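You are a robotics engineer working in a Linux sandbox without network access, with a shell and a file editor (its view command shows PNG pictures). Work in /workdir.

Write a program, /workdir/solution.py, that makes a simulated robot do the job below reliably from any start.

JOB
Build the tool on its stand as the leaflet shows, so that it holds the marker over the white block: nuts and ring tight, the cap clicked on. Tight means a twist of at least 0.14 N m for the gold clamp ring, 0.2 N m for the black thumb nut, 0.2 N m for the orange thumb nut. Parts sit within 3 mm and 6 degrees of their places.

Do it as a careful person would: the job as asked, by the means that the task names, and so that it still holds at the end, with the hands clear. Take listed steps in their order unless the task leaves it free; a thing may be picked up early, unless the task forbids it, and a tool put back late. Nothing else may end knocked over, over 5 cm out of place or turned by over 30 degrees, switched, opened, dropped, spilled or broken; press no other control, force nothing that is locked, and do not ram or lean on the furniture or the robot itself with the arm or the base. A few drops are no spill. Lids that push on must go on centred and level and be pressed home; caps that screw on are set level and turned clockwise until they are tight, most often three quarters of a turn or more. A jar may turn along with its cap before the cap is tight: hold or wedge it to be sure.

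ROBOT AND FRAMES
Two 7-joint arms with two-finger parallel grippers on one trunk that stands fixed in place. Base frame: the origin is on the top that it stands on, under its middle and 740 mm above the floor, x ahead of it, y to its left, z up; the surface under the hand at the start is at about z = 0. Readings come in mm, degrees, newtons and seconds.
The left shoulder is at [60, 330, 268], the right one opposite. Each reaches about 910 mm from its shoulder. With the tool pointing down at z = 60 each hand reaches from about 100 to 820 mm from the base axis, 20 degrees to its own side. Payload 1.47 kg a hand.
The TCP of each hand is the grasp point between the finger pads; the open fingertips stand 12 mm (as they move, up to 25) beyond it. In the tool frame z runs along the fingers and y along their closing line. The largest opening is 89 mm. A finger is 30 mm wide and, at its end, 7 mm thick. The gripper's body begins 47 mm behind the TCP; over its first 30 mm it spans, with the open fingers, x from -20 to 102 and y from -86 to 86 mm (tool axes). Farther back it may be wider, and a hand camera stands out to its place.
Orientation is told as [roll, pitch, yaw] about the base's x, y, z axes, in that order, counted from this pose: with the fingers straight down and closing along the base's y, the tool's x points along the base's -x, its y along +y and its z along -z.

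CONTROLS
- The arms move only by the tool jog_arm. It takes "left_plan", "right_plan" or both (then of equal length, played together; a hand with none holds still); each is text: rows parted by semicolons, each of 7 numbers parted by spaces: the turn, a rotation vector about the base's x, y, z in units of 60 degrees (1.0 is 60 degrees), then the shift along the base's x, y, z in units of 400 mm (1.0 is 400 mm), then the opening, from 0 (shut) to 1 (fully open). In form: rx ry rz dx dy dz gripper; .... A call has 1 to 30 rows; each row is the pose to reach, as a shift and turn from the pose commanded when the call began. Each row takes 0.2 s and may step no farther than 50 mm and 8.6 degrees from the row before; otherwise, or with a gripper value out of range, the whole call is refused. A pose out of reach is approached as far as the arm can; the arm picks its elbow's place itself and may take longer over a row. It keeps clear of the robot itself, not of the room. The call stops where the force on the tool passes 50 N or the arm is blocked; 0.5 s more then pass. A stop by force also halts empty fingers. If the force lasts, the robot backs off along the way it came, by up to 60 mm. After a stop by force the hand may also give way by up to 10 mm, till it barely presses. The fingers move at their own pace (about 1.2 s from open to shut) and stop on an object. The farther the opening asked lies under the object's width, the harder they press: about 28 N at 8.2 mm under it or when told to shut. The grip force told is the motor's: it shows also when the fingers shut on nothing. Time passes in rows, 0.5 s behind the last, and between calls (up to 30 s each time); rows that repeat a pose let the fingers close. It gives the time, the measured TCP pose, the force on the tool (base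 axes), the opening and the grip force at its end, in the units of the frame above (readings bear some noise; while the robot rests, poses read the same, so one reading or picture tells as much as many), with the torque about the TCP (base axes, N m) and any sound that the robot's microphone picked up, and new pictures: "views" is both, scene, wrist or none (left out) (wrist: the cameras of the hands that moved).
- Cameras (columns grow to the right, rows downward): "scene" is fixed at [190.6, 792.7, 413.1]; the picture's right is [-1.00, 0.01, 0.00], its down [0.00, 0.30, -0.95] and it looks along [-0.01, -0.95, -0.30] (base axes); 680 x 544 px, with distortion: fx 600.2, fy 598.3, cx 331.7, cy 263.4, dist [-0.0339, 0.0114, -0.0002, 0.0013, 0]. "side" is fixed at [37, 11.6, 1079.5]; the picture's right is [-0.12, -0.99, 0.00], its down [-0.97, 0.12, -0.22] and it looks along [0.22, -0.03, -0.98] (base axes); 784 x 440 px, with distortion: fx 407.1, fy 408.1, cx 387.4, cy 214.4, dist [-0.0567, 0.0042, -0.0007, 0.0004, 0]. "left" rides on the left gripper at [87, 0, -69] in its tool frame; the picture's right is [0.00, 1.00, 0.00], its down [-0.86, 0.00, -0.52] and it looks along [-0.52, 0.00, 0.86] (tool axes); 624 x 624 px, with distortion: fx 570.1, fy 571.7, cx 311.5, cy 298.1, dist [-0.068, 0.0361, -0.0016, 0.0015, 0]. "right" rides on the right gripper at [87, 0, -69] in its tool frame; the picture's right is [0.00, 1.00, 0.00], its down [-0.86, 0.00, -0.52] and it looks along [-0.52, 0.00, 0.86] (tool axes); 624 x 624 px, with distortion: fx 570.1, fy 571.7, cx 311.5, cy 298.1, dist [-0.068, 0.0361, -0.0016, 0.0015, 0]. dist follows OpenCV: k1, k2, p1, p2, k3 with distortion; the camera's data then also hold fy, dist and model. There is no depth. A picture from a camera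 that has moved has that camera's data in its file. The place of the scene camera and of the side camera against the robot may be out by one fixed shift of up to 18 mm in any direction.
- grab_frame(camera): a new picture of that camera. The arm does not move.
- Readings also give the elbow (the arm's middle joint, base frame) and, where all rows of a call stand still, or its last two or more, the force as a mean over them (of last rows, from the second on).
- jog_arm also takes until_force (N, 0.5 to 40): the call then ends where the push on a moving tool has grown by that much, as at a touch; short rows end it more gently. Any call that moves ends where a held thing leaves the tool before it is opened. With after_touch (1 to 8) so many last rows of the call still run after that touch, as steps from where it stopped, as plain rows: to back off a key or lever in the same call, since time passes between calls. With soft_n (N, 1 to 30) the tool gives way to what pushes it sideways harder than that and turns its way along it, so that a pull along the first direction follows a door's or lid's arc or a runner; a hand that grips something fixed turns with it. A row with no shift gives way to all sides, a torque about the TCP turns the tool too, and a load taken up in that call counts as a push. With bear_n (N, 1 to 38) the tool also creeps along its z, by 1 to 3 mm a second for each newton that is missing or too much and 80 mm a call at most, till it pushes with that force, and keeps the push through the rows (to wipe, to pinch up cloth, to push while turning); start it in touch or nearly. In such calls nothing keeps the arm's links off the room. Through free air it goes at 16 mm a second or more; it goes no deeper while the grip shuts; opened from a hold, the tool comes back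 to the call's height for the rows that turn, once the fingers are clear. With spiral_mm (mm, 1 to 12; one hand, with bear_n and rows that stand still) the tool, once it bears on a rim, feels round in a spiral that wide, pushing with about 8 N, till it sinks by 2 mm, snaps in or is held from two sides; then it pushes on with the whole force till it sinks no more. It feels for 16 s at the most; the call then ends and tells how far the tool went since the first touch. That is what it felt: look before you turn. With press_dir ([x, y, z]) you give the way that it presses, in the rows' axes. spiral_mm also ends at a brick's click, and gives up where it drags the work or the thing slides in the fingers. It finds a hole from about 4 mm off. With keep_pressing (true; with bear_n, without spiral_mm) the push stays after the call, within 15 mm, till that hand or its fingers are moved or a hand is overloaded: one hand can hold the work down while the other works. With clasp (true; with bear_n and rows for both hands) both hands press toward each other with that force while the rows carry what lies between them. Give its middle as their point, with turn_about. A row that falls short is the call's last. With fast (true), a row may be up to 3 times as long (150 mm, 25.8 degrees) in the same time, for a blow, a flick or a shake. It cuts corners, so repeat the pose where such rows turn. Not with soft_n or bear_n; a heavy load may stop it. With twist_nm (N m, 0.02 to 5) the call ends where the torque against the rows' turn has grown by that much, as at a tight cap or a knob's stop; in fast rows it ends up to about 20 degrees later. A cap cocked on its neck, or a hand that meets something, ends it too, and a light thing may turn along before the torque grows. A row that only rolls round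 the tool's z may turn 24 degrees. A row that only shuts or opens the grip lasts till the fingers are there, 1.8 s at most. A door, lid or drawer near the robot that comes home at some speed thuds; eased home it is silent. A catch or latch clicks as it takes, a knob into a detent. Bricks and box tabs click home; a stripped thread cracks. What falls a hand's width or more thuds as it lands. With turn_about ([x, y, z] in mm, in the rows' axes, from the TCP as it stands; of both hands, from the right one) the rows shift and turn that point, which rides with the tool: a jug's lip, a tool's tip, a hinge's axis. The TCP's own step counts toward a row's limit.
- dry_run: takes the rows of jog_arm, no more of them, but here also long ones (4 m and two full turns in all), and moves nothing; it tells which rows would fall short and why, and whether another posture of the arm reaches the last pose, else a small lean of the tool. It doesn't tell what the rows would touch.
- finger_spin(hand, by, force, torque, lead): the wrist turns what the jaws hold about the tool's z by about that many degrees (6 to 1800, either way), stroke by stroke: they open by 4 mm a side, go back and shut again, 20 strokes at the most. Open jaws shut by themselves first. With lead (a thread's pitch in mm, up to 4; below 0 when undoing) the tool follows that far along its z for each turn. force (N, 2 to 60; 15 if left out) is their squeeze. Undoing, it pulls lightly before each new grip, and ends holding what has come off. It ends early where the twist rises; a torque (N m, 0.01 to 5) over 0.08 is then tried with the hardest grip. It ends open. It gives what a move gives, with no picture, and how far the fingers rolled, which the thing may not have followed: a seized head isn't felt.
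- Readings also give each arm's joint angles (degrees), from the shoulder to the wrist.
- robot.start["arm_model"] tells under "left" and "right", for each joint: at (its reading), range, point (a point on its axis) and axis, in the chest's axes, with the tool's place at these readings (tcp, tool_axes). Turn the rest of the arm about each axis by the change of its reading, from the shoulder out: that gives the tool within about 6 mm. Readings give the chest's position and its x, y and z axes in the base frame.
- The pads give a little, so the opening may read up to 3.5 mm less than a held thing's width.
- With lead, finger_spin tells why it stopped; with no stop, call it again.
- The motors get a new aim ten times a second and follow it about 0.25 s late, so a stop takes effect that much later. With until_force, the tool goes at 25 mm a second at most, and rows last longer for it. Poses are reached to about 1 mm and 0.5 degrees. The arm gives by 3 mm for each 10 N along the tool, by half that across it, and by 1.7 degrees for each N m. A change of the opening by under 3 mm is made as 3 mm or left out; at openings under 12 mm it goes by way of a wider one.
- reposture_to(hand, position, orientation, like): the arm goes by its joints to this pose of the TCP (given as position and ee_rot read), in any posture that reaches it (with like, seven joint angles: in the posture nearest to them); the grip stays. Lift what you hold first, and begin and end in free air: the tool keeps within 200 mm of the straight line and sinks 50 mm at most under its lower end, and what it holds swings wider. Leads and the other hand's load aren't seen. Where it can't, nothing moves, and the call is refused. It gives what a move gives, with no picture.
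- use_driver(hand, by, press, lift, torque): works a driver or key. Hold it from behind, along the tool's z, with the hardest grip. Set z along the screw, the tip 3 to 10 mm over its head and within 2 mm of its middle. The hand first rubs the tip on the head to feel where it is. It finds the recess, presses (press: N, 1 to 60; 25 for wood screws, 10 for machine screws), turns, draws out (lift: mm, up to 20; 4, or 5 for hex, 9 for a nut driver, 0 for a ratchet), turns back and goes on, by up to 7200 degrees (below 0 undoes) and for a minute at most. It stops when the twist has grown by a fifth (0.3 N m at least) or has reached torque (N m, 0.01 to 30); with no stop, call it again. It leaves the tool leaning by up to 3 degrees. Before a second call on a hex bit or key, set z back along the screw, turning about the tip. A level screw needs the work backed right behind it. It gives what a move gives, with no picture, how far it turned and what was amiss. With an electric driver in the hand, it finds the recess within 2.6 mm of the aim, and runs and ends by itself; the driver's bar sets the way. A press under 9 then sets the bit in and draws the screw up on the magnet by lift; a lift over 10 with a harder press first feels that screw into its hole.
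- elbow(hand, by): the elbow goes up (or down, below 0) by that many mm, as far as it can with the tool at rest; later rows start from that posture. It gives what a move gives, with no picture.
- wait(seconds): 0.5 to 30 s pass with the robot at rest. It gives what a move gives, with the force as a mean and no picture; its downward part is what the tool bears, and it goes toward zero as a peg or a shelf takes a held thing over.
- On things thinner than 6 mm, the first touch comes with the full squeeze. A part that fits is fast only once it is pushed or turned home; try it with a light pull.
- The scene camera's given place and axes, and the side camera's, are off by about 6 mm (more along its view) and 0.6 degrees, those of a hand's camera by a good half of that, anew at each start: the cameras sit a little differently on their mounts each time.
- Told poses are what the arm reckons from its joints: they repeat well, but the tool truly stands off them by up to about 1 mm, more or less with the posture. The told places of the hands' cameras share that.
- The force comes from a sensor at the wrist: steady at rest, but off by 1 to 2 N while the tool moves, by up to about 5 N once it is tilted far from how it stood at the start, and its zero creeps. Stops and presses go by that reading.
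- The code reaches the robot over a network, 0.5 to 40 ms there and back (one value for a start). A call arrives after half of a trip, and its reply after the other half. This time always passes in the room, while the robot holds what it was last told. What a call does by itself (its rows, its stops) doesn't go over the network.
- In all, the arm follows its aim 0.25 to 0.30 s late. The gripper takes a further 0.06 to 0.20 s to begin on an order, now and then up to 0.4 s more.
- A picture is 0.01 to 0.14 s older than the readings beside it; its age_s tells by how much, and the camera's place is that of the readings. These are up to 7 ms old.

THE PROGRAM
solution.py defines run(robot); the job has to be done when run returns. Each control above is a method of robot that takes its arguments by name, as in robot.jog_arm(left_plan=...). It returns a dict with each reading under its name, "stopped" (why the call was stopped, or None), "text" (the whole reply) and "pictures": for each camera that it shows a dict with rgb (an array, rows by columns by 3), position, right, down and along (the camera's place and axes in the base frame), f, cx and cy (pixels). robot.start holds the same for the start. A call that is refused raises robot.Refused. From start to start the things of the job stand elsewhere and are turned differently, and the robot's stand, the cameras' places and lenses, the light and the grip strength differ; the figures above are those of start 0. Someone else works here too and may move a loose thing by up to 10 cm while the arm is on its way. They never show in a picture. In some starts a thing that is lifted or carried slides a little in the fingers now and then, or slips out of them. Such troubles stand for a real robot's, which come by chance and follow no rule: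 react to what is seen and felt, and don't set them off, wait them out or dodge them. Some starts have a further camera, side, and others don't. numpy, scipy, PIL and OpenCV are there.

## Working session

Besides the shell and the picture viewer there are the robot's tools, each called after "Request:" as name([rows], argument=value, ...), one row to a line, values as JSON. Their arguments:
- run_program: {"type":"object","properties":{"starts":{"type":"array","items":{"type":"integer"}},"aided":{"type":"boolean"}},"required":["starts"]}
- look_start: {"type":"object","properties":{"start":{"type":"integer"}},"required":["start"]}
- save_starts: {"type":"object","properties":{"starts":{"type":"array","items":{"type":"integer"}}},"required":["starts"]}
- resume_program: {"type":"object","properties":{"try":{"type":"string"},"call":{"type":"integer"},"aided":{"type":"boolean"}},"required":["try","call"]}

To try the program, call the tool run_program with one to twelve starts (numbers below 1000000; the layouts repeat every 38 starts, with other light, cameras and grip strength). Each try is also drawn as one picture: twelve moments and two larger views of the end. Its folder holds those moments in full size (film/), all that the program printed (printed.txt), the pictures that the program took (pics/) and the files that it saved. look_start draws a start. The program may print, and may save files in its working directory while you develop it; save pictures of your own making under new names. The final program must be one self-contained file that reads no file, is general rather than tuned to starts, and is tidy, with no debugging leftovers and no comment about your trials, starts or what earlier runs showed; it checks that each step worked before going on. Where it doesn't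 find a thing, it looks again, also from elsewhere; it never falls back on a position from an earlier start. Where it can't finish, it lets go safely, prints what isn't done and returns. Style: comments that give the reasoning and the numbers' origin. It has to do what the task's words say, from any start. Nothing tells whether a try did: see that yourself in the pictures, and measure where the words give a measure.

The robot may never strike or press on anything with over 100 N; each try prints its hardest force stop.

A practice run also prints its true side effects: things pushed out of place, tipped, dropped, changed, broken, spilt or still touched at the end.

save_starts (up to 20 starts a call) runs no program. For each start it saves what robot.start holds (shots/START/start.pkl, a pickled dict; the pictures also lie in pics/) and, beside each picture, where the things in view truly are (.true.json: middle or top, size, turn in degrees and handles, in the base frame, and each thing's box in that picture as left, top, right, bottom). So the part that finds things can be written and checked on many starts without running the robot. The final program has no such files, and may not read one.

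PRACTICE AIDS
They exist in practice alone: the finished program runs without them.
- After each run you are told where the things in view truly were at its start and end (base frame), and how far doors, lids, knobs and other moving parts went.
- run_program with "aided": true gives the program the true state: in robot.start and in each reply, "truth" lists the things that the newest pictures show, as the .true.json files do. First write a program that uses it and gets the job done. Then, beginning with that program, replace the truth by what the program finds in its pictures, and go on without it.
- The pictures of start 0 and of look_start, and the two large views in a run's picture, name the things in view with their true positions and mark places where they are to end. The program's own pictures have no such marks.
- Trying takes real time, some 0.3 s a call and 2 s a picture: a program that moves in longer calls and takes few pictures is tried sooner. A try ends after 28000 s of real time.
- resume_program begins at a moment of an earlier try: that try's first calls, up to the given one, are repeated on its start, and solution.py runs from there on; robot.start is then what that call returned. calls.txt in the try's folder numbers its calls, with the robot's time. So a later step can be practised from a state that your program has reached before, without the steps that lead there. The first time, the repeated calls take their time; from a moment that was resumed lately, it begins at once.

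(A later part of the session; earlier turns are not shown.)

```bash
cd /workdir && cat src/c_vision.py
```

```text
# ---------------------------------------------------------------- pictures

# The hand camera's told place in the tool frame; its columns are right, down and along.
CAMERA = np.array([[0, -0.85514, -0.5184, 87], [1, 0, 0, 0], [0, -0.5184, 0.85514, -69], [0, 0, 0, 1.0]])


class View:
    """A hand camera's picture. hand.mount corrects the camera's told place."""

    def __init__(self, picture, hand, opening):
        self.hand, self.opening = hand, opening
        self.rgb = np.asarray(picture["rgb"])
        self.told = np.eye(4)
        self.told[:3, :3] = Rotation.from_matrix(
            np.c_[picture["right"], picture["down"], picture["along"]]).as_matrix()
        self.told[:3, 3] = picture["position"]
        self.tool = self.told @ inverse(CAMERA)
        self.focal = np.array([picture["f"], picture.get("fy", picture["f"])])
        self.centre = np.array([picture["cx"], picture["cy"]])
        self.dist = np.array(picture.get("dist", np.zeros(5)))
        self.size = np.array(self.rgb.shape[1::-1])

    @property
    def camera(self):
        return self.told @ self.hand.mount

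    @property
    def eye(self):
        return self.camera[:3, 3]

    def project(self, points):
        """Pixels and depths of base-frame points; what is behind or far aside lands off the picture."""
        local = carry(inverse(self.camera), points)
        depth = local[..., 2]
        x, y = (np.clip(local[..., k] / np.maximum(depth, 1), -0.9, 0.9) for k in (0, 1))
        k1, k2, p1, p2 = self.dist[:4]
        r2 = x * x + y * y
        radial = 1 + k1 * r2 + k2 * r2 * r2
        bent = np.stack([x * radial + 2 * p1 * x * y + p2 * (r2 + 2 * x * x),
                         y * radial + p1 * (r2 + 2 * y * y) + 2 * p2 * x * y], -1)
        return np.where(depth[..., None] > 10, bent * self.focal + self.centre, -500), depth

    def inside(self, pixels, border=6):
        return ((pixels > border) & (pixels < self.size - 1 - border)).all(-1)

    def fingers(self):
        """The fingers as solids in the tool frame, a little oversize."""
        grow = np.array([[-1.0, -0.7, -1.0], [1.0, 0.7, 1.0]])
        return [faces_of(list(itertools.product(*(box + grow).T))) for box in hand_boxes(self.opening)[:6]]

    def behind_fingers(self, points):
        to_tool = inverse(self.tool)
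        return blocked(self.fingers, carry(to_tool, points), carry(to_tool, self.eye), 0)

    def open_mask(self):
        """1 where the picture shows the room, 0 on the fingers and just beside them."""
        mask = np.ones(self.rgb.shape[:2], np.uint8)
        for box in hand_boxes(self.opening)[:6]:
            corners = carry(self.tool, list(itertools.product(*box.T)))
            cv2.fillConvexPoly(mask, cv2.convexHull(self.project(corners)[0].astype(np.int32)), 0)
        return cv2.erode(mask, np.ones((25, 25), np.uint8))

    def smooth(self):
        return cv2.GaussianBlur(self.rgb.astype(np.float32), (0, 0), 0.8)

    def slopes(self):
        """Colour steps per pixel across and down, in units of the picture's own grain."""
        slopes = [cv2.Sobel(self.smooth, cv2.CV_32F, dx, 1 - dx) / 8 for dx in (1, 0)]
        grain = max(float(np.median(norm(slopes[0][::3, ::3]))), 0.7)
        return [s / grain for s in slopes]

    def table_colour(self):
        """The table is the large bluish area."""
        pixels = self.smooth[::6, ::6].reshape(-1, 3)
        blueness = (pixels[:, 2] - pixels[:, 0]) / (pixels.sum(1) + 60)
        return np.median(pixels[blueness >= np.percentile(blueness, 70)], 0)

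    def colours(self, points):
        """The colours at those of the points that are in the picture."""
        pixels = self.project(points)[0]
        column, row = pixels[self.inside(pixels, 1)].round().astype(int).T
        return self.smooth[row, column]

    def edge_offsets(self, pixels, normals, reach):
        """For each pixel, how far along its normal the likeliest edge lies, and how clear it is (0 to 1)."""
        steps = np.arange(-reach - 0.5, reach + 0.75, 0.5)
        along = np.c_[-normals[:, 1], normals[:, 0]]
        rise = sideways = 0
        for aside in (-1.5, 0, 1.5):
            grid = (pixels[:, None] + steps[:, None] * normals[:, None] + aside * along[:, None]).astype(np.float32)
            dx, dy = (cv2.remap(s, grid, None, cv2.INTER_CUBIC) / 3 for s in self.slopes)
            rise = rise + dx * normals[:, None, :1] + dy * normals[:, None, 1:]
            sideways = sideways + dx * along[:, None, :1] + dy * along[:, None, 1:]
        rise, sideways = norm(rise), norm(sideways)
        inner = rise[:, 1:-1]
        peaks = (inner >= rise[:, :-2]) & (inner > rise[:, 2:]) & (sideways[:, 1:-1] < 0.5 * inner + 0.7)
        merit = peaks * np.sqrt(inner) * np.exp(-0.75 * (steps[1:-1] / reach) ** 2)
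        row, best = np.arange(len(pixels)), merit.argmax(1)
        before, peak, after = (rise[row, best + k] for k in range(3))
        found = merit[row, best] > 0
        offset = steps[best + 1] + 0.25 * (before - after) / np.minimum(before - 2 * peak + after, -1e-6)
        return np.where(found, offset, 0), found * np.clip((peak - 1.3) / 3, 0, 1)


class Sight:
    """The edges of a shape that a view can show, when the shape stands about at the pose T.

    others are (shape, pose) pairs that may stand in the way.
    """

    def __init__(self, view, shape, T, others=()):
        self.view = view
        points = shape.outline(carry(inverse(T), view.eye))
        world = carry(T, points)
        pixels, depth = view.project(world)
        free = ~blocked(shape.solids, points, carry(inverse(T), view.eye))
        keep = free & view.inside(pixels)
        if shape is not OPEN_FINGERS:
            keep[keep] = ~view.behind_fingers(world[keep])
        for other, there in others:
            back = inverse(there)
            keep[keep] = ~blocked(other.solids, carry(back, world[keep]), carry(back, view.eye), -0.7)
        # An edge counts by its length in the picture, up to 2.5 pixels for each point.
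        step = norm(view.project(world + 0.1 * shape.edges[:, 3:6] @ T[:3, :3].T)[0] - pixels) * 10
        keep &= step > 0.25 * view.focal[0] / np.maximum(depth, 1)
        self.points, self.tangents = points[keep], shape.edges[keep, 3:6]
        self.weight = (shape.edges[:, 7] * np.minimum(step * shape.gap / 2.5, 1))[keep]
        self.share = shape.edges[keep, 7].sum() / max(shape.edges[free, 7].sum(), 1e-9)

    def measure(self, T, reach):
        world = carry(T, self.points)
        pixels, depth = self.view.project(world)
        tangent = self.view.project(world + 0.1 * self.tangents @ T[:3, :3].T)[0] - pixels
        normals = np.c_[-tangent[:, 1], tangent[:, 0]] / np.maximum(norm(tangent), 1e-9)[:, None]
        return (world, pixels, depth, normals) + self.view.edge_offsets(pixels, normals, reach)

    def equations(self, T, centre, reach):
        """Normal equations for the twist about the centre that lays the edges on the picture's."""
        if len(self.points) < 6:
            return np.zeros((6, 6)), np.zeros(6)
        world, pixels, depth, normals, offset, clear = self.measure(T, reach)
        view = self.view
        scaled = normals * view.focal
        push = np.c_[scaled, -(normals * (pixels - view.centre)).sum(1)] / depth[:, None] @ view.camera[:3, :3].T
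        jacobian = np.c_[push, np.cross(world - centre, push)]
        weight = self.weight * clear / (1 + (offset / (0.4 * reach)) ** 2) ** 2
        return jacobian.T @ (jacobian * weight[:, None]), jacobian.T @ (weight * offset)

    def backing(self, T, reach=2):
        """The weight of those edges that the picture bears out."""
        if len(self.points) < 6:
            return 0.0
        offset, clear = self.measure(T, reach)[4:]
        return float(self.weight @ (np.minimum(2 * clear, 1) * (np.abs(offset) < 0.6 * reach)))

    def support(self, T):
        return self.backing(T) / (self.weight.sum() + 1e-9)


ON_TABLE = (20, 20, 0.01, 0.005, 0.005, 20)      # how far a standing thing's pose is free: mm, then degrees


def fit(view, shape, T, free=ON_TABLE, reaches=(6, 4, 3, 2, 2), others=(), axes=None, riders=()):
    """Lay the shape on the edges in the view. Returns its pose and the edges' support (0 to 1).

    free is the spread expected about T, in the base's axes or in the given ones. The search
    along each edge's normal narrows by the reaches (pixels). riders are (shape, pose) pairs
    that move with the shape.
    """
    centre = carry(T, shape.middle)
    frame = np.kron(np.eye(2), np.eye(3) if axes is None else axes[:3, :3])
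    prior = frame @ np.diag(np.r_[free[:3], np.radians(free[3:])] ** -2.0) @ frame.T
    group, moved, sights = [(shape, T), *riders], np.zeros(6), []
    for turn, reach in enumerate(reaches):
        if turn % 2 == 0:
            sights = [Sight(view, *member, [*others, *group[:k], *group[k + 1:]]) for k, member in enumerate(group)]
        for _ in range(2):
            A, b = prior.copy(), -prior @ moved
            for sight, (_, at) in zip(sights, group):
                more_A, more_b = sight.equations(at, centre + moved[:3], reach)
                A, b = A + more_A, b + more_b
            step = np.linalg.solve(A, b)
            group = [(member, twisted(at, step, centre + moved[:3])) for member, at in group]
            moved += step
    supports = [sight.support(at) for sight, (_, at) in zip(sights, group)]
    return group[0][1], float(np.average(supports, weights=[sight.weight.sum() + 1e-9 for sight in sights]))


def edge_field(image, blur):
    """Edge directions as complex numbers of twice their angle: length 1 on a clear edge, 0 on none."""
    image = cv2.GaussianBlur(np.sqrt(image + 8), (0, 0), 0.7)
    dx, dy = cv2.Sobel(image, cv2.CV_32F, 1, 0), cv2.Sobel(image, cv2.CV_32F, 0, 1)
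    real, imaginary = (dx * dx - dy * dy).sum(2), 2 * (dx * dy).sum(2)
    power = np.hypot(real, imaginary)
    # Only the crest of an edge counts, so that a strong edge is no wider than a faint one.
    scale = 1 / (cv2.dilate(power, np.ones((3, 3), np.uint8)) + max(12 * np.median(power[power > 0]), 1.5))
    return cv2.GaussianBlur(real * scale, (0, 0), blur) + 1j * cv2.GaussianBlur(imaginary * scale, (0, 0), blur)


# For the search, each kind's top face: its height, the grid's pitch, and the turns to try.
TOP_FACES = {"stand": (12, 3.0, np.arange(-111, -68, 1.5)), "rack": (20, 2.5, np.arange(-150, -29, 2.5)),
             "easel": (3, 3.0, np.arange(-12, 13, 1.5)), "spool": (70, 4.0, [0]),
             "mount": (24.3, 1.5, [0]), "block": (35, 2.0, np.arange(0, 180, 6)),
             "post": (75, 1.0, np.arange(0, 90, 9)), "body": (13.8, 2.0, np.arange(0, 180, 4)),
             "black nut": (14.5, 1.0, [0]), "orange nut": (14.5, 1.0, [0]), "ring": (15, 1.0, [0]),
             "carriage": (29.7, 1.5, np.arange(0, 360, 7.5)), "plate": (11.9, 1.5, np.arange(0, 90, 6))}
# The turns that look alike to that search; the whole model then tells them apart.
LOOK_ALIKE = {"mount": range(0, 180, 20), "block": (0, 180), "body": (0, 180), "plate": (0, 90, 180, 270)}


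def top_face(kind):
    """The level edges of the top face, about their own middle; and that middle."""
    edges = SHAPES[kind].edges
    slack = 6 if kind == "block" else 1
    edges = edges[(np.abs(edges[:, 2] - TOP_FACES[kind][0]) < slack) & (np.abs(edges[:, 5]) < 0.5)]
    if kind == "mount":
        edges = edges[norm(edges[:, :2]) > 20]
    middle = (edges[:, :2].min(0) + edges[:, :2].max(0)) / 2
    return edges[:, :2] - middle, np.arctan2(edges[:, 4], edges[:, 3]), middle


def candidates(view, kind, around, radius, count):
    """The likeliest poses of a standing thing: its top face is slid over a plan of the picture."""
    height, pitch, yaws = TOP_FACES[kind]
    points, angles, middle = top_face(kind)
    size = fft.next_fast_len(int(2 * (radius + norm(points).max() + norm(middle)) / pitch))
    axis = (np.arange(size) - size // 2) * pitch
    x, y = np.meshgrid(around[0] + axis, around[1] + axis)
    pixels, depth = view.project(np.stack([x, y, np.full_like(x, height)], -1))
    pixels = pixels.astype(np.float32)
    valid = cv2.remap(view.open_mask, pixels, None, cv2.INTER_NEAREST) * (depth < 750)
    if valid.sum() < 50:
        return []
    coarse = pitch * view.focal[0] / np.median(depth[valid > 0])
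    source = cv2.GaussianBlur(view.smooth, (0, 0), 0.35 * coarse) if coarse > 1.3 else view.smooth
    plan = cv2.remap(source, pixels, None, cv2.INTER_LINEAR, borderMode=cv2.BORDER_REPLICATE)
    field = edge_field(plan * valid[..., None].astype(np.float32), 0.9)
    spectrum = fft.fft2((field * cv2.erode(valid, np.ones((9, 9), np.uint8))).astype(np.complex64))
    best, best_yaw = np.full((size, size), -1, np.float32), np.zeros((size, size))
    for yaw in yaws:
        column, row = (points @ pose(yaw=yaw)[:2, :2].T / pitch).round().astype(int).T
        stamp = np.zeros((size, size), np.complex64)
        np.add.at(stamp, (row, column), -np.exp(2j * (angles + np.radians(yaw))) / len(points))
        score = fft.ifft2(spectrum * fft.fft2(stamp).conj()).real
        best_yaw[score > best] = yaw
        best = np.maximum(best, score)
    apart = 2 * int(9 / pitch) + 1
    peak = (best == cv2.dilate(best, np.ones((apart, apart), np.uint8))) & (best > 0.13)
    rows, columns = np.nonzero(peak & (np.hypot(x - around[0], y - around[1]) < radius + norm(middle)))
    order = np.argsort(-best[rows, columns])[:count]
    return [[pose(x[r, c], y[r, c], 0, best_yaw[r, c] + alike) @ pose(*-middle) for alike in LOOK_ALIKE.get(kind, (0,))]
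            for r, c in zip(rows[order], columns[order])]


def patch(x0, x1, y0, y1, z):
    return np.array([(x, y, z) for x in np.linspace(x0, x1, 5) for y in np.linspace(y0, y1, 5)])


# Spots on each kind that show its own colour from above.
SWATCHES = {"stand": patch(-30, 60, -25, 45, 12), "rack": patch(-105, 60, 15, 25, 20), "mount": hoop(19, 24.3),
            "easel": patch(3, 5, -200, 200, 10), "spool": hoop(70, 70),
            "block": patch(-25, 10, -15, 15, 38), "post": hoop(5.3, 75), "body": patch(-75, -40, -12, 12, 13.8),
            "black nut": hoop(8, 15), "orange nut": hoop(8, 15), "ring": hoop(9.6, 15),
            "carriage": patch(-33, -18, -7, 7, 29.7), "plate": patch(-3, 18, -8, 8, 11.9)}


def right_colour(view, kind, T):
    """Whether the thing's colour fits its kind. Shares of red, green and blue bear any light."""
    colours = view.colours(carry(T, SWATCHES[kind]))
    if len(colours) < 5:
        return False
    red, green, blue = colour = np.median(colours, 0) + 3
    light = colour.sum() / view.table_colour.sum()
    warm = np.log(red / blue) - np.log(view.table_colour[0] / view.table_colour[2])
    if kind == "orange nut":
        return red > 1.55 * green and red > 2 * blue
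    if kind == "ring":
        return green > 1.5 * blue and 0.95 * green < red < 1.55 * green
    if kind == "plate":
        return green > 1.35 * red and green > blue
    if kind == "rack":
        return red > 1.1 * green > 1.2 * blue
    grey = colour.max() < 1.45 * colour.min() and warm > 0.08
    return grey and (light < 0.75 if kind in ("black nut", "mount", "spool") else light > 0.45)


def striped_end(view, T):
    """How much redder the block is near its +x end than near the other."""
    def redness(sign):
        colours = view.colours(carry(T, [(sign * x, y, 39) for x in np.arange(16, 29) for y in (-8, 0, 8)]))
        return np.mean(colours[:, 0] / (colours[:, 1] + 5)) if len(colours) else 1.0
    return redness(1) - redness(-1)


def ends_on_table(view, T):
    """Whether paper gives way to table at each lower corner of the easel that is in view, and one is."""
    def blueness(x, y, z):
        points = carry(T, [(x, y, z)])
        colours = view.colours(points[~view.behind_fingers(points)]) + 3
        return np.log(colours[0, 2] / colours[0, 0] * view.table_colour[0] / view.table_colour[2]) if len(colours) else None
    corners = [(blueness(5, 200 * side, 12), blueness(12, 232 * side, 0)) for side in (-1, 1)]
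    return (any(None not in corner for corner in corners)
            and all((paper is None or paper < -0.1) and (table is None or table > -0.12) for paper, table in corners))


def search(view, kind, around, radius, count=4, others=()):
    """The standing things of one kind in a view, best first, as (support, pose)."""
    shape, found = SHAPES[kind], []
    for turns in candidates(view, kind, around, radius, count):
        if not any(right_colour(view, kind, T) for T in turns):
            continue
        if kind == "block":
            turns = [max(turns, key=lambda T: striped_end(view, T))]
        if kind == "easel":     # only its lower edge was matched, and that slides along itself
            slides = [turns[0] @ pose(y=y) for y in range(-240, 241, 8)]
            turns = sorted((T for T in slides if ends_on_table(view, T)),
                           key=lambda T: -Sight(view, shape, T).backing(T, 5))[:2]
            if not turns:
                continue
        # The search is good to about 3 mm, which is more pixels in a near picture.
        reach = int(np.clip(3 * view.focal[0] / norm(turns[0][:3, 3] - view.eye), 4, 10))
        tries = [fit(view, shape, T, reaches=(reach, 3), others=others) for T in turns]
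        T, support = fit(view, shape, max(tries, key=lambda t: t[1])[0], reaches=(3, 2, 2), others=others)
        if kind == "block" and striped_end(view, T) < 0.08:
            continue
        if right_colour(view, kind, T):
            found.append((support * min(1.0, 0.4 + Sight(view, shape, T).share), T))
    return sorted(found, key=lambda f: -f[0])
```

```bash
cd /workdir && cat src/d_arm.py src/e_hand.py
```

```text
# ---------------------------------------------------------------- arm kinematics

def turning(axis, angles):
    """Rotation matrices about one axis, for an array of angles in radians."""
    K = np.cross(np.eye(3), axis)
    angles = np.asarray(angles)[..., None, None]
    return np.eye(3) + np.sin(angles) * K + (1 - np.cos(angles)) * (K @ K)


def apply(matrices, vectors):
    return (matrices @ vectors[..., None])[..., 0]


def turn_onto(axis, p, q):
    """The angle about the axis that turns p toward q."""
    return np.arctan2((np.cross(axis, p) * q).sum(-1), (p * q).sum(-1) - (p @ axis) * (q @ axis))


def turns_giving(axis, p, q, product):
    """The two angles about the axis at which p, once turned, has this dot product with q (nan if none)."""
    size = norm(np.cross(axis, p)) * norm(np.cross(axis, q))
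    cosine = (product - (p @ axis) * (q @ axis)) / np.maximum(size, 1e-9)
    spread = np.arccos(np.where(np.abs(cosine) <= 1.001, np.clip(cosine, -1, 1), np.nan))
    return turn_onto(axis, p, q) + np.multiply.outer((-1, 1), spread)


class Arm:
    """One arm's joints, as robot.start["arm_model"] tells them."""

    def __init__(self, model, chest):
        self.at, self.limits = np.array(model["at"]), np.array(model["range"])
        self.axes = np.array(model["axis"]) @ chest[:3, :3].T
        self.axes /= norm(self.axes)[:, None]
        self.points = carry(chest, model["point"])
        home = np.eye(4)
        home[:3, :3] = Rotation.from_matrix(np.transpose(model["tool_axes"])).as_matrix()
        home[:3, 3] = model["tcp"]
        self.home = chest @ home
        self.shoulder, upper, elbow, wrist, _, flange = self.points[1:]
        knuckle = flange - 97 * self.home[:3, 2]
        # Balls round the links: the joint that each rides behind, its middle and its radius.
        housing = self.shoulder + 65 * self.axes[1] * self.axes[0, 2]
        balls = ([(1, p, 55) for p in (housing, housing + 0.3 * (upper - self.shoulder))]
                 + [(2, p, 58) for p in np.linspace(self.shoulder, upper, 5)[1:]] + [(3, elbow, 75)]
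                 + [(3, p, r) for p, r in zip(np.linspace(elbow, wrist, 7)[1:], (85, 75, 62, 55, 55, 58))]
                 + [(5, knuckle, 52), (5, flange, 45)])
        self.ball_joint, self.ball_middle, self.ball_radius = (np.array(column) for column in zip(*balls))

    def links(self, joints):
        """How each link has moved from the model's own posture, for an array of postures."""
        angles = np.radians(joints - self.at)
        moves, total = [], np.eye(4)
        for k in range(7):
            step = np.zeros(angles.shape[:-1] + (4, 4))
            step[..., :3, :3] = turning(self.axes[k], angles[..., k])
            step[..., :3, 3] = self.points[k] - step[..., :3, :3] @ self.points[k]
            step[..., 3, 3] = 1
            total = total @ step
            moves.append(total)
        return np.stack(moves, -3)

    def tool(self, joints):
        return self.links(joints)[..., 6, :, :] @ self.home

    def balls(self, joints):
        moves = self.links(joints)[..., self.ball_joint, :, :]
        return apply(moves[..., :3, :3], self.ball_middle) + moves[..., :3, 3]

    def postures(self, T):
        """All postures that reach a tool pose, 2 degrees inside the limits.

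        Joint 7 is stepped through, beginning where the arm lies in one upright
        plane. For each step the others follow in closed form, as the axes of
        joints 1 to 3 meet in the shoulder and those of 5 and 6 in the wrist.
        """
        a, shoulder, elbow, wrist = self.axes, self.shoulder, self.points[3], self.points[4]
        G = T @ inverse(self.home)
        outward = G[:3, :3].T @ ((T[:3, 3] - shoulder) * (1, 1, 0))
        t7 = np.pi / 2 - turn_onto(a[6], a[5], outward) + np.radians(np.arange(0, 360, 6.0))
        back = turning(a[6], -t7)
        R = G[:3, :3] @ back
        span = carry(G, back @ (wrist - self.points[6]) + self.points[6]) - shoulder
        forearm, upper = wrist - elbow, shoulder - elbow
        t4 = turns_giving(a[3], forearm, upper, (forearm @ forearm + upper @ upper - norm(span) ** 2) / 2)
        span4, span6 = forearm - turning(a[3], -t4) @ upper, apply(R.swapaxes(-1, -2), span)
        t6 = turns_giving(a[5], span6, a[4], span4 @ a[4])
        t5 = turn_onto(a[4], apply(turning(a[5], t6), span6), span4)
        R3 = R @ (turning(a[3], t4) @ turning(a[4], t5) @ turning(a[5], t6)).swapaxes(-1, -2)
        t2 = turns_giving(a[1], a[2], a[0], R3 @ a[2] @ a[0])
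        t1 = turn_onto(a[0], turning(a[1], t2) @ a[2], R3 @ a[2])
        rest = (turning(a[0], t1) @ turning(a[1], t2)).swapaxes(-1, -2) @ R3
        t3 = turn_onto(a[2], a[3], rest @ a[3])
        joints = np.degrees(np.stack(np.broadcast_arrays(t1, t2, t3, t4, t5, t6, t7), -1)).reshape(-1, 7) + self.at
        middle = self.limits.mean(1)
        joints = wrap(joints[~np.isnan(joints).any(1)] - middle) + middle
        return joints[self.slack(joints).min(1) > 2]

    def slack(self, joints):
        return np.minimum(joints - self.limits[:, 0], self.limits[:, 1] - joints)

    def strain(self, joints):
        """Near 0 for an easy posture: elbow up, arm in one plane, no joint near its end."""
        near_end = np.maximum(1 - self.slack(joints) / (20, 20, 20, 14, 20, 20, 25), 0) ** 2
        stretched = np.maximum(1 - (joints[..., 3] - 20) / 25, 0) ** 2     # the arm is straight at about 23 degrees
        return 4 * near_end.sum(-1) + 3 * stretched + ((joints[..., [2, 4]] / 50) ** 2).sum(-1)

# ---------------------------------------------------------------- clearance and moves

class Thing:
    """A part or a piece of furniture, at the pose where it was last seen."""

    def __init__(self, kind, T):
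        self.kind, self.shape, self.pose = kind, SHAPES[kind], T
        self.placed = False


def ball_skin(count=160):
    z = np.linspace(-1, 1, count)
    angle = np.arange(count) * np.pi * (3 - np.sqrt(5))
    return np.c_[np.sqrt(1 - z * z) * np.cos(angle), np.sqrt(1 - z * z) * np.sin(angle), z]


def box_corners(boxes):
    return np.concatenate([list(itertools.product(*box.T)) for box in boxes])


def box_gap(boxes, T, points):
    """How near the points come to boxes that are given in the frame T (up to 60 mm)."""
    local = carry(inverse(T), points)
    local = local[((local > boxes.min((0, 1)) - 60) & (local < boxes.max((0, 1)) + 60)).all(1)]
    outside = np.maximum(boxes[:, None, 0] - local, local - boxes[:, None, 1]).clip(0)
    return float(np.sqrt((outside * outside).sum(-1).min(initial=3600)))


def swept(boxes, travel):
    """The room that the boxes take when the tool comes in along its z."""
    return boxes - np.array([(0, 0, travel), (0, 0, 0)])


class Surroundings:
    """All that one arm must keep clear of, as points: the things, and the other arm.

    A plan for later moves leaves that arm out, as it will have made way by then.
    """

    def __init__(self, hand, skip=(), later=False):
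        self.hand, other = hand, hand.other
        clouds = [carry(t.pose, t.shape.skin) for t in hand.cell.things if t is not hand.load and t not in skip]
        if not later:
            clouds += [middle + r * ball_skin() for middle, r in zip(other.arm.balls(other.joints), other.arm.ball_radius)]
            clouds.append(carry(other.pose, box_corners(hand_boxes(other.width))))
        self.points = np.concatenate(clouds)
        self.tree = cKDTree(self.points, balanced_tree=False)

    def gap(self, boxes, T):
        return box_gap(boxes, T, self.points)

    def arm_gap(self, joints):
        """The room round the links from the elbow on; the upper arm only sweeps over its own column."""
        arm = self.hand.arm
        balls = arm.balls(joints)[..., 5:, :]
        distance = np.minimum(self.tree.query(balls, distance_upper_bound=150)[0], balls[..., 2])
        return (distance - arm.ball_radius[5:]).min(-1)

    def tool_gap(self, T, opening):
        """The room round the gripper and its load, the table included."""
        return min(self.hand.lowest_point(T, opening), *(self.gap(*solid) for solid in self.hand.bulk(T, opening)))

    def posture(self, poses):
        """The easiest posture at the first pose from which the arm can pass through the rest, and its cost."""
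        arm, later, total = self.hand.arm, None, None
        for T in poses[::-1]:
            joints = arm.postures(T)
            joints = joints[np.argsort(arm.strain(joints))[:30]]
            if not len(joints):
                return np.inf, None
            gap = self.arm_gap(joints)
            cost = (arm.strain(joints) + np.where(gap > 5, (1 - gap / 50).clip(0) * 3, np.inf)) / len(poses)
            if later is not None:
                change = np.abs(joints[:, None] - later)
                cost += (total + (change[..., [0, 2, 4]].max(-1) / 30) ** 2
                         + np.where(change.max(-1) > 110, np.inf, 0)).min(1)
            later, total = joints, cost
        return float(total.min()), later[total.argmin()]


def between(A, B, count):
    """Poses on the straight way from A to B, in count steps."""
    twist = np.r_[B[:3, 3] - A[:3, 3], np.radians(turn_between(A, B))]
    return [twisted(A, twist * k / count, A[:3, 3]) for k in range(1, count + 1)]


OVER_PARTS = 114.0      # the hands cross the bench above the tallest loose part, the body (108 mm)


class Hand:
    """One arm with its gripper and camera."""

    def __init__(self, cell, side):
        self.cell, self.side = cell, side
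        chest = pose(*cell.readings["chest position"])
        chest[:3, :3] = np.transpose(cell.readings["chest axes"])
        self.arm = Arm(cell.readings["arm_model"][side], chest)
        self.mount = np.eye(4)
        self.aim = self.pose            # the pose last commanded, from which rows count
        self.opening = FULL_OPENING     # as last asked; 0 when it grips
        self.load = self.hold = None    # what it holds, and that thing's pose in the tool frame

    def reading(self, name):
        return np.array(self.cell.readings[f"{self.side}_{name}"], float)

    @property
    def other(self):
        return self.cell.hands[self is self.cell.hands[0]]

    @property
    def pose(self):
        return pose(*self.reading("position"), *self.reading("ee_rot")[::-1]) @ DOWN

    @property
    def joints(self):
        return self.reading("joint angles")

    @property
    def width(self):
        return float(self.reading("grip_width"))

    def bulk(self, T, opening):
        """The boxes round the gripper and its load at the tool pose T, each set with its frame."""
        return [(hand_boxes(opening), T)] + ([(self.load.shape.bounds, T @ self.hold)] if self.load else [])

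    def lowest_point(self, T, opening):
        return min(carry(at, box_corners(boxes))[:, 2].min() for boxes, at in self.bulk(T, opening))

    def look(self):
        picture = self.cell.call("grab_frame", camera=self.side)["pictures"][self.side]
        return View(picture, self, self.width)

    def plan(self, rows):
        """jog_arm's text for (pose, opening) rows."""
        numbers = [np.r_[turn_between(self.aim, T) / 60, (T[:3, 3] - self.aim[:3, 3]) / 400, min(opening / FULL_OPENING, 1)]
                   for T, opening in rows]
        return {f"{self.side}_plan": "; ".join(" ".join(f"{n:.6f}" for n in row) for row in numbers)}

    def act(self, control, aim=None, **arguments):
        """Call a control that moves this hand. Friction leaves it up to 0.7 mm off its aim; if it
        is farther off, or was stopped, or finds its own way, the robot has taken a new aim where it is."""
        reply = self.cell.call(control, **arguments)
        kept = (aim is not None and not reply["stopped"] and norm(aim[:3, 3] - self.pose[:3, 3]) < 1.5 + 0.4 * norm(self.reading("force"))
                and norm(turn_between(aim, self.pose)) < 1.5)
        self.aim = aim if kept else self.pose
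        return reply

    def jog(self, rows, **options):
        aim = None if "bear_n" in options else rows[-1][0]
        reply = self.act("jog_arm", aim, views="none", **self.plan(rows), **options)
        self.opening = rows[-1][1]
        return reply["stopped"]

    def rows(self, stops, step):
        """Poses on the straight ways from stop to stop; a row may turn by 8.6 degrees at most."""
        poses = [self.aim]
        for T in stops:
            count = max(norm(T[:3, 3] - poses[-1][:3, 3]) / step, norm(turn_between(poses[-1], T)) / 8)
            poses += between(poses[-1], T, int(np.clip(np.ceil(count), 1, 28)))
        return poses[1:]

    def move(self, T, opening=None, step=40.0):
        """Go straight to T through free air."""
        opening = self.opening if opening is None else opening
        stopped = self.jog([(P, opening) for P in self.rows([T], step) + [T]])
        if stopped or norm(self.pose[:3, 3] - T[:3, 3]) > 5:
            raise Trouble(f"the {self.side} hand did not get through: {stopped or 'out of reach'}")

    def feel(self, stops, force, step=4.0):
        """Go through the stops until the push has grown by the force. Returns whether it touched."""
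        return bool(self.jog([(P, self.opening) for P in self.rows(stops, step)], until_force=force))

    def set_fingers(self, opening):
        self.jog([(self.aim, opening)] * 2)

    def can_follow(self, poses):
        """Whether the robot's own solver gets through these poses from here."""
        reply = self.cell.call("dry_run", **self.plan([(T, self.opening) for T in poses]))
        return not any("short" in key for key in reply)

    def exit(self, T, joints, level, around, opening):
        """A straight way from T up to a level, and a little aside if that gives more room or reach.

        Returns the pose and the posture at its end, or None.
        """
        best, least = (-np.inf, None), min(around.tool_gap(T, opening), 10) - 1
        for aside in np.r_[[(0, 0, 0)], hoop(60, 0, 8), hoop(130, 0, 8), hoop(220, 0, 8)]:
            P = shifted(T, *aside[:2], max(level - T[2, 3], 0))
            if norm(P[:3, 3] - T[:3, 3]) < 3:
                P, posture = T, joints
            else:
                postures = self.arm.postures(P)
                postures = postures[np.abs(postures - joints).max(1) < 60]
                if not len(postures):
                    continue
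                posture = postures[(norm(postures - joints) / 30 + self.arm.strain(postures)).argmin()]
            strained = max(self.arm.strain(posture) - self.arm.strain(joints), 0)
            merit = min(around.tool_gap(P, opening), 25) - norm(aside) / 15 - 4 * strained
            if merit > best[0] and all(around.tool_gap(Q, opening) >= least for Q in between(T, P, 8)):
                best = merit, (P, posture)
            if best[0] > 21:
                break
        return best[1]

    def route(self, T, joints, around, floor, opening):
        """The lowest clear way to T: up, across by the joints, and down. Returns the ends and the postures across."""
        arm = self.arm

        def clear(a, b):
            """A move by the joints may stray a little from the straight joint path, so it gets 20 mm of room."""
            path = np.linspace(a, b, int(np.abs(b - a).max() / 4) + 2)
            if around.arm_gap(path).min() < 5:
                return False
            poses = arm.tool(path)
            least = max(min(20, *(around.tool_gap(poses[k], opening) - 2 for k in (0, -1))), 7)
            return all(around.tool_gap(P, opening) > least for P in poses)

        lowest = max(min(self.pose[2, 3], T[2, 3]), floor)
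        if norm(T[:2, 3] - self.pose[:2, 3]) > 20 or norm(turn_between(self.pose, T)) > 20:
            lowest = max(lowest, *(P[2, 3] - self.lowest_point(P, opening) + OVER_PARTS for P in (self.pose, T)))
        for detour, level in itertools.product((False, True), np.arange(lowest, lowest + 420, 40)):
            ends = self.exit(self.pose, self.joints, level, around, opening), self.exit(T, joints, level, around, opening)
            if None in ends:
                continue
            (up, over), stops = zip(*ends)
            if detour:      # by way of an easy posture, 350 mm out from the shoulder
                toward = np.radians(np.mean([stop[0] + stop[2] for stop in stops]) * arm.axes[0, 2])
                spot = arm.shoulder[:2] + 350 * np.array([np.cos(toward), np.sin(toward)])
                easy = around.posture([tool_pose((*spot, max(level, 380)), np.degrees(toward) + 180)])[1]
                stops = stops[0], easy, stops[1]
            if stops[1] is not None and all(clear(a, b) for a, b in zip(stops, stops[1:])):
                return up, stops, over
        raise Trouble(f"no clear way for the {self.side} hand")

    def reposture(self, T, joints):
        angles = Rotation.from_matrix((T @ DOWN)[:3, :3]).as_euler("xyz", degrees=True)
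        reply = self.act("reposture_to", T, hand=self.side, position=T[:3, 3].tolist(),
                         orientation=angles.tolist(), like=joints.tolist())
        if reply["stopped"]:
            raise Trouble(f"the {self.side} arm was stopped: {reply['stopped']}")

    def travel(self, T, joints=None, floor=0.0, opening=None):
        """Go to a pose in free air, in the given posture or else the easiest, crossing no lower than the floor."""
        around = Surroundings(self)
        if joints is None:
            joints = around.posture([T])[1]
            if joints is None:
                raise Trouble(f"out of the {self.side} hand's reach")
        if opening is not None and opening < self.opening - 1:
            self.set_fingers(opening)
        up, stops, over = self.route(T, joints, around, floor, max(self.width, opening or 0))
        if norm(up[:3, 3] - self.pose[:3, 3]) > 1:
            self.move(up)
        if opening is not None and opening > self.opening + 1:
            self.set_fingers(opening)
        # reposture_to wants the tool near the straight line, so a wide swing goes in legs of 70 degrees.
        legs = [q for a, b in zip(stops, stops[1:])
                for q in np.linspace(a, b, int(np.abs(b - a)[:6].max() / 70) + 2)[1:]]
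        for q in legs[:-1]:
            self.reposture(self.arm.tool(q), q)
        self.reposture(over, legs[-1])
        if over is not T:
            self.move(T)


class Cell:
    """The robot, its latest readings, and what is known of the bench."""

    def __init__(self, robot):
        self.robot, self.readings = robot, robot.start
        self.hands = [Hand(self, side) for side in ("left", "right")]
        self.things = [Thing("trunk", pose())]

    def call(self, control, **arguments):
        try:
            reply = getattr(self.robot, control)(**arguments)
        except self.robot.Refused as why:
            raise Trouble(f"{control} was refused: {why}") from why
        if "left_position" in reply:
            self.readings = reply
        return reply

    def all_of(self, kind):
        return [thing for thing in self.things if thing.kind == kind]

    def solids(self, without=()):
        """The things that may hide others in a picture, as (shape, pose) pairs."""
        return [(t.shape, t.pose) for t in self.things if t not in without and t.kind != "walls"]

    def make_way(self, hand, floor=0.0):
        """Park the other hand high up, out on its own side."""
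        other = hand.other
        side = np.sign(other.arm.shoulder[1])
        if other.pose[2, 3] > 430 and side * other.pose[1, 3] > 480:
            return
        around = Surroundings(other)
        for azimuth in (85, 70, 55, 40):
            spot = other.arm.shoulder[:2] + carry(pose(yaw=side * azimuth), (270, 0, 0))[:2]
            T = tool_pose((*spot, 460), side * (azimuth + 110))
            cost, joints = around.posture([T])
            if cost < 1 and around.tool_gap(T, FULL_OPENING) > 45:
                other.travel(T, joints, floor)
                return
        raise Trouble(f"no room to park the {other.side} hand")
```

```bash
cd /workdir && cat src/f_survey.py src/g_plan.py
```

```text
# ---------------------------------------------------------------- finding things

ON_BENCH = {"stand": 1, "easel": 1, "rack": 1, "body": 1, "block": 1, "mount": 1, "carriage": 1, "plate": 1,
            "post": 2, "black nut": 2, "orange nut": 1, "ring": 1}
# Where the other parts stand in the rack: along it, and the height of their lower end.
IN_RACK = (("rod", -95, 4), ("rod", -55, 4), ("spring", -20, 20), ("spring", 15, 20), ("cap", 50, 20), ("marker", 90, 23))


def overlap(a, b):
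    """Whether two things claim the same room, by more than the 4 mm that a far look may be off."""
    apart = norm(carry(a.pose, a.shape.middle) - carry(b.pose, b.shape.middle))
    if not 22 < apart < 450:
        return apart <= 22
    for outer, inner in ((a, b), (b, a)):
        back = inverse(outer.pose) @ inner.pose
        points = carry(back, np.r_[inner.shape.skin[::3], [inner.shape.middle]])
        if any((points @ faces[:, :3].T + faces[:, 3]).max(1).min() < -4 for faces in outer.shape.solids):
            return True
    return False


def in_frame(tool, points):
    """Which points a hand's camera would show well: inside the picture, and not near the fingers."""
    local = carry(inverse(tool @ CAMERA), points)
    x, y = local[:, :2].T / np.maximum(local[:, 2], 1)
    return (np.abs(x) < 0.47 - 0.5 * (y - 0.05).clip(0)) & (y > -0.45) & (y < 0.33)


def calibrate(hand, views):
    """Correct the camera's place on the hand so that all its looks at the stand agree.

    In each look the stand and the open fingers are fitted freely. The fingers
    fix where the camera is; the stand, seen from several sides, how it is turned.
    """
    stand = hand.cell.all_of("stand")[0]
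    others = hand.cell.solids(without=[stand])
    # What is expected: the mount within 2 to 3 mm and 0.3 degrees; the stand flat on the table.
    prior = np.r_[2, 2, 3, np.radians([0.3] * 3), 20, 20, 1.5, np.radians([0.15, 0.15, 5])] ** -2.0
    total, stand_pose = np.zeros(12), stand.pose
    for turn, reaches in enumerate(((16, 10, 6, 4), (40, 24, 16, 10, 6, 3), (16, 10, 6, 3), (4, 2, 2))):
        A, b = np.diag(prior), -prior * total
        for view, shape in itertools.product(views, (stand.shape, OPEN_FINGERS) if turn else (stand.shape,)):
            is_stand = shape is stand.shape
            expected = stand_pose if is_stand else view.tool
            centre = expected[:3, 3]
            T, support = fit(view, shape, expected, (3, 3, 3, 0.3, 0.3, 0.3) if turn else ON_TABLE,
                             reaches[-4:] if is_stand else reaches, others)
            if support < (0.5 if is_stand else 0.75):
                continue
            seen, pull = Sight(view, shape, T, others).equations(T, centre, 2)
            pull += seen @ np.r_[T[:3, 3] - centre, np.radians(turn_between(expected, T))]
            # Each look at the stand has an error of its own: the arm reckons to 0.5 mm, and the
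            # plate's bevelled edge leaves its distance open. The fingers are the same in all looks.
            slip = np.r_[(0.5, 0.5, 2) if is_stand else (0.1, 0.1, 0.1), np.radians([0.15, 0.15, 0.1])]
            loosen = np.linalg.inv(np.eye(6) + seen * slip ** 2) / (1 if is_stand else len(views))
            R, lever = view.camera[:3, :3], np.cross(np.eye(3), centre - view.eye)
            jacobian = np.c_[np.block([[R, -lever @ R], [0 * R, R]]), -np.eye(6) * is_stand]
            A, b = A + jacobian.T @ loosen @ seen @ jacobian, b - jacobian.T @ loosen @ pull
        step = np.linalg.solve(A, b)
        total += step
        hand.mount = hand.mount @ twisted(np.eye(4), step[:6], np.zeros(3))
        stand_pose = twisted(stand_pose, step[6:], stand_pose[:3, 3])


class Survey:
    """Looks over the bench from high up, always from where most of the unseen table shows."""

    HEIGHT = 400.0      # the fingertips stay over 100 mm above the easel, the tallest thing

    def __init__(self, cell):
        self.cell = cell
        self.spots = np.array([(x, y, 10.0) for x in range(-20, 700, 40) for y in range(-960, 961, 40)])
        self.views, self.sightings = [], []

    def on_bench(self, points):
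        """The bench reaches 650 mm to each side of the stand; until that is found, the middle is searched."""
        stands = self.cell.all_of("stand")
        x, y = stands[0].pose[:2, 3] if stands else (100, 0)
        return (np.abs(points[:, 1] - y) < (630 if stands else 400)) & (points[:, 0] < x + 380) & (points[:, 0] > -60)

    def shown(self, tool):
        shown = in_frame(tool, self.spots)
        for thing in self.cell.things:
            if thing.kind in ("trunk", "easel", "spool"):
                back = inverse(thing.pose)
                shown[shown] = ~blocked(thing.shape.solids, carry(back, self.spots[shown]),
                                        carry(back @ tool, CAMERA[:3, 3]), -12)
        return shown

    def next_station(self, hand, looks):
        """The best place for another look by this hand, while its half has table seen fewer times than that."""
        side = np.sign(hand.arm.shoulder[1])
        seen = sum(self.shown(view.tool) * 1 for view in self.views) + np.zeros(len(self.spots))
        wanted = self.on_bench(self.spots) & (side * self.spots[:, 1] > -30) & (seen < looks)
        around = Surroundings(hand)
        stations = [tool_pose((x, side * y, self.HEIGHT), yaw) for x in (260, 350, 440)
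                    for y in range(-60, 560, 100) for yaw in range(0, 360, 30)]
        gains = [(self.shown(T) & wanted).sum() for T in stations]
        for k in np.argsort(gains)[::-1]:
            if gains[k] < 4:
                break
            if around.tool_gap(stations[k], FULL_OPENING) > 45 and around.posture([stations[k]])[0] < 1:
                return stations[k]
        return None

    def study(self, view):
        self.views.append(view)
        ahead = view.eye[:2] + 250 * view.camera[:2, 2] / norm(view.camera[:2, 2])
        self.sightings += [(support, kind, T, view) for kind in TOP_FACES
                           for support, T in search(view, kind, ahead, 330) if support > 0.55]
        self.sort_out()

    def sort_out(self):
        """Keep the best-supported sightings that fit together: no two in one place, none behind the easel."""
        def agreeing(kind, T):
            """The same thing in other views, which are off by up to 12 mm before the cameras are calibrated."""
            best = {}
            for support, other, at, view in self.sightings:
                if other == kind and norm(at[:2, 3] - T[:2, 3]) < 14:
                    best[view] = max(best.get(view, (0,)), (support, *at[:2, 3]))
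            return np.array(list(best.values()))

        ranked = []
        for support, kind, T, view in self.sightings:
            same = agreeing(kind, T)
            middle = np.average(same[:, 1:], 0, weights=same[:, 0] - 0.5)
            ranked.append((support + 0.08 * min(len(same) - 1, 2), kind, shifted(T, *(middle - T[:2, 3])), view))
        order = {"stand": 0, "easel": 1, "spool": 2, "rack": 3}
        ranked.sort(key=lambda r: (order.get(r[1], 4), -r[0]))
        cell = self.cell
        cell.things = cell.all_of("trunk")
        for score, kind, T, view in ranked:
            thing = Thing(kind, T)
            middle = carry(T, [thing.shape.middle])
            stands = cell.all_of("stand")
            if (score < 0.7 or len(cell.all_of(kind)) >= ON_BENCH.get(kind, 2)
                    or not (100 < T[0, 3] < 450 if kind == "stand" else stands and self.on_bench(T[None, :3, 3])[0])
                    or any(overlap(thing, other) for other in cell.things)
                    or any(blocked(e.shape.solids, carry(inverse(e.pose), middle), carry(inverse(e.pose), view.eye), 5)[0]
                           for e in cell.all_of("easel"))):
                continue
            cell.things.append(thing)
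        # Until the stand tells where the walls are, they are taken to be as near as the bench allows.
        stands = cell.all_of("stand")
        cell.things.append(Thing("walls", pose(*(stands[0].pose[:2, 3] if stands else (230, 230)))))
        for rack in cell.all_of("rack"):
            cell.things += [Thing(kind, rack.pose @ pose(x, 0, z)) for kind, x, z in IN_RACK]

    def missing(self):
        return [kind for kind, count in ON_BENCH.items() if len(self.cell.all_of(kind)) < count]

    def sweep(self, looks):
        """Look until all the table has been seen so many times; after the first round, only while something is missing."""
        for hand in self.cell.hands:
            for _ in range(8):
                station = self.next_station(hand, looks) if looks == 1 or self.missing() else None
                if station is None:
                    break
                self.cell.make_way(hand, self.HEIGHT)
                hand.travel(station, floor=self.HEIGHT)
                self.study(hand.look())

    def run(self):
        self.sort_out()
        self.sweep(1)
        if self.cell.all_of("stand"):
            views, self.views, self.sightings = self.views, [], []
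            for hand in self.cell.hands:
                calibrate(hand, [view for view in views if view.hand is hand])
            for view in views:
                self.study(view)
        self.sweep(2)
        self.sweep(3)
        if self.missing():
            raise Trouble("not found: " + ", ".join(self.missing()))

# ---------------------------------------------------------------- choosing grips

# A way to hold a part: where along it, the fingertips' height over its base, the
# hand's yaws in its frame, and its width between the pads.
Grip = collections.namedtuple("Grip", "x tips yaws width")
ACROSS, SQUARE, ANY = (0, 180), (0, 90, 180, 270), tuple(range(0, 360, 15))
GRIPS = {"mount": [Grip(0, 2.5, ANY, 55.6)],
         "block": [Grip(x, 12, ACROSS, 54) for x in (0, -14, 14)],
         "post": [Grip(0, 48, SQUARE, 24.9)],
         "body": [Grip(18, 22, (0,), 17.7)],            # the strut, over the middle of its mass
         "black nut": [Grip(0, 7, (0,), 25.8)],
         "orange nut": [Grip(0, 6, (0,), 25.8)],
         "ring": [Grip(0, 6, (0,), 27)],
         "carriage": [Grip(-21, 18, ACROSS, 47.7)],     # high, so that the palm stays over the rods and the stud
         "plate": [Grip(0, 3, ACROSS, 48), Grip(0, 3, (90, 270), 44)],
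         "rod": [Grip(x, 70, (0,), 6) for x in (-7, 7)],            # off the pads' middle, to clear the column
         "spring": [Grip(x, 18, (0,), 10.4) for x in (-6, 6)],
         "marker": [Grip(0, 72, (0,), 12.2)],
         "cap": [Grip(0, 24, ACROSS, 14)]}              # beside its clip
ROUND = ("black nut", "orange nut", "ring", "rod", "spring", "marker")
APPROACH = 115.0    # from this far back the camera has the part near the middle of its picture

EASY = 6.0          # a plan that costs more has a joint near its end or a finger close to something

# A chosen way to take a part: start is the part's pose, hold its pose in the tool frame.
Pick = collections.namedtuple("Pick", "cost hand start hold width opening joints")


def hold_of(grip, yaw, pitch):
    """The part's pose in the tool frame. A leaning pad keeps its low corner at the fingertips' height, near the part's middle."""
    tips = tool_pose((grip.x, 0, grip.tips + 15.5 * abs(np.sin(np.radians(pitch)))), yaw, pitch)
    return inverse(tips @ pose(x=6 * np.sign(pitch), z=-fingertip(grip.width)))


def backed(T, distance):
    return T @ pose(z=-distance)


def crowding(gap):
    """The cost of passing this close to something; 3 mm is what the errors of sight and arm may take."""
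    return 4 * (1 - min(gap, 20) / 20) ** 2 if gap >= 3 else np.inf


def take_cost(around, thing, start, hold, opening):
    """The cost of coming in along the tool's z to a part, and leaving with it; and the posture to come from."""
    T = start @ inverse(hold)
    boxes = hand_boxes(opening)
    cost = crowding(min(around.gap(swept(boxes, APPROACH), T),
                        around.gap(thing.shape.bounds, backed(T, 0.7 * APPROACH) @ hold)))
    if (cost == np.inf or carry(T, box_corners(boxes))[:, 2].min() < 1.5
            or box_gap(swept(boxes, APPROACH), inverse(hold), thing.shape.skin) < 2):
        return np.inf, None
    strain, joints = around.posture([backed(T, APPROACH), T])
    return cost + strain, joints


def picks(hand, thing, pitches, start=None):
    """The best way for a hand to take a thing with each of its grips, cheapest first."""
    around, found = Surroundings(hand, skip=[thing], later=True), []
    start = thing.pose if start is None else start
    starts = [start @ pose(yaw=yaw) for yaw in (ANY if thing.kind in ROUND else (0,))]
    for (rank, grip), pitch in itertools.product(enumerate(GRIPS[thing.kind]), pitches):
        for yaw in grip.yaws:
            hold, options = hold_of(grip, yaw, pitch), []
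            for at in starts:
                for spare, penalty in ((16, 0), (9, 1)):
                    cost, joints = take_cost(around, thing, at, hold, grip.width + spare)
                    cost += penalty + 0.2 * rank + abs(pitch) / 10
                    options.append(Pick(cost, hand, at, hold, grip.width, grip.width + spare, joints))
                    if cost < 1:
                        break
            found.append(min(options, key=lambda pick: pick.cost))
    return sorted((pick for pick in found if pick.cost < np.inf), key=lambda pick: pick.cost)


RELEASE = 8.0       # the fingers let go by 4 mm a side
VIEW_GAP = 40.0     # with this much air under it, a held part doesn't hide its place from the camera


def best_seat(around, step, hold, width):
    """The cheapest of the step's seats for a part held like this, as (cost, seat, posture above it)."""
    options = [(np.inf, None, None)]
    boxes = swept(hand_boxes(width + RELEASE), step.entry + VIEW_GAP)
    for seat in step.seats():
        T = seat @ inverse(hold)
        stops = [T] + [turned(T, yaw, seat[:3, 3]) for yaw in ((30, -30) if step.torque else ())]
        cost = crowding(min(around.gap(boxes, P) for P in stops) + 2 + step.leeway) / 2   # a place is known closely
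        if cost < np.inf:
            strain, joints = around.posture([shifted(T, z=step.entry + VIEW_GAP)] + stops)
            options.append((cost + strain, seat, joints))
    return min(options, key=lambda option: option[0])


def direct_pick(hands, thing, step, start=None):
    """The best upright pick from which the same hand can also seat the part; None if there is none."""
    best = None
    for hand in hands:
        around = Surroundings(hand, skip=[thing], later=True)
        for pick in picks(hand, thing, (0,), start):
            if best and pick.cost >= best.cost:
                break
            cost = pick.cost + best_seat(around, step, pick.hold, pick.width)[0]
            if cost < (best.cost if best else np.inf):
                best = pick._replace(cost=cost)
    return best


def free_spot(pick, thing, step):
    """A place on the table where this pick can set the part down and an upright pick can take it on.

    Returns the part's pose there and the posture above it, or None.
    """
    hand, cell = pick.hand, pick.hand.cell
    around = Surroundings(hand, skip=[thing], later=True)
    x0, y0 = cell.all_of("stand")[0].pose[:2, 3]
    spots = np.array([(x, y) for x in np.arange(180, x0 + 240, 20) for y in y0 + np.arange(-420, 421, 20)])
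    room = cKDTree(around.points[around.points[:, 2] < 250, :2]).query(spots)[0] - norm(thing.shape.skin[:, :2]).max()
    # Best is a spot with room round it, near the stand, and about 400 mm from this shoulder.
    cost = (room.clip(max=70) / -25 + norm(spots - (x0, y0)) / 300
            + np.abs(norm(spots - hand.arm.shoulder[:2]) - 400) / 150)
    tried = []
    for spot in spots[room > 15][np.argsort(cost[room > 15])]:
        if len(tried) == 8:
            break
        if all(norm(spot - other) > 70 for other in tried):
            tried.append(spot)
            options = [(*take_cost(around, thing, T, pick.hold, pick.opening), T)
                       for T in (pose(*spot, 0, yaw) for yaw in range(0, 360, 30))]
            for strain, joints, T in sorted(options, key=lambda option: option[0])[:2]:
                if strain < EASY and (onward := direct_pick(cell.hands, thing, step, T)) and onward.cost < EASY:
                    return T, joints
    return None


def plans(cell, step):
    """Ways to begin a step, best first, as (thing, pick, spot). With a spot, the part is first moved there."""
    loose = [thing for thing in cell.all_of(step.kind) if not thing.placed]
    direct = sorted(((thing, pick, None) for thing in loose for hand in cell.hands
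                     if (pick := direct_pick([hand], thing, step))), key=lambda plan: plan[1].cost)
    yield from (plan for plan in direct if plan[1].cost < EASY)
    if step.kind in TOP_FACES:
        leaning = sorted(((thing, pick) for thing in loose for hand in cell.hands
                          for pick in picks(hand, thing, (0, -15, 15, -30, 30, -45, 45))[:3]), key=lambda plan: plan[1].cost)
        yield from ((thing, pick, spot) for thing, pick in leaning if (spot := free_spot(pick, thing, step)))
    yield from (plan for plan in direct if plan[1].cost >= EASY)
```

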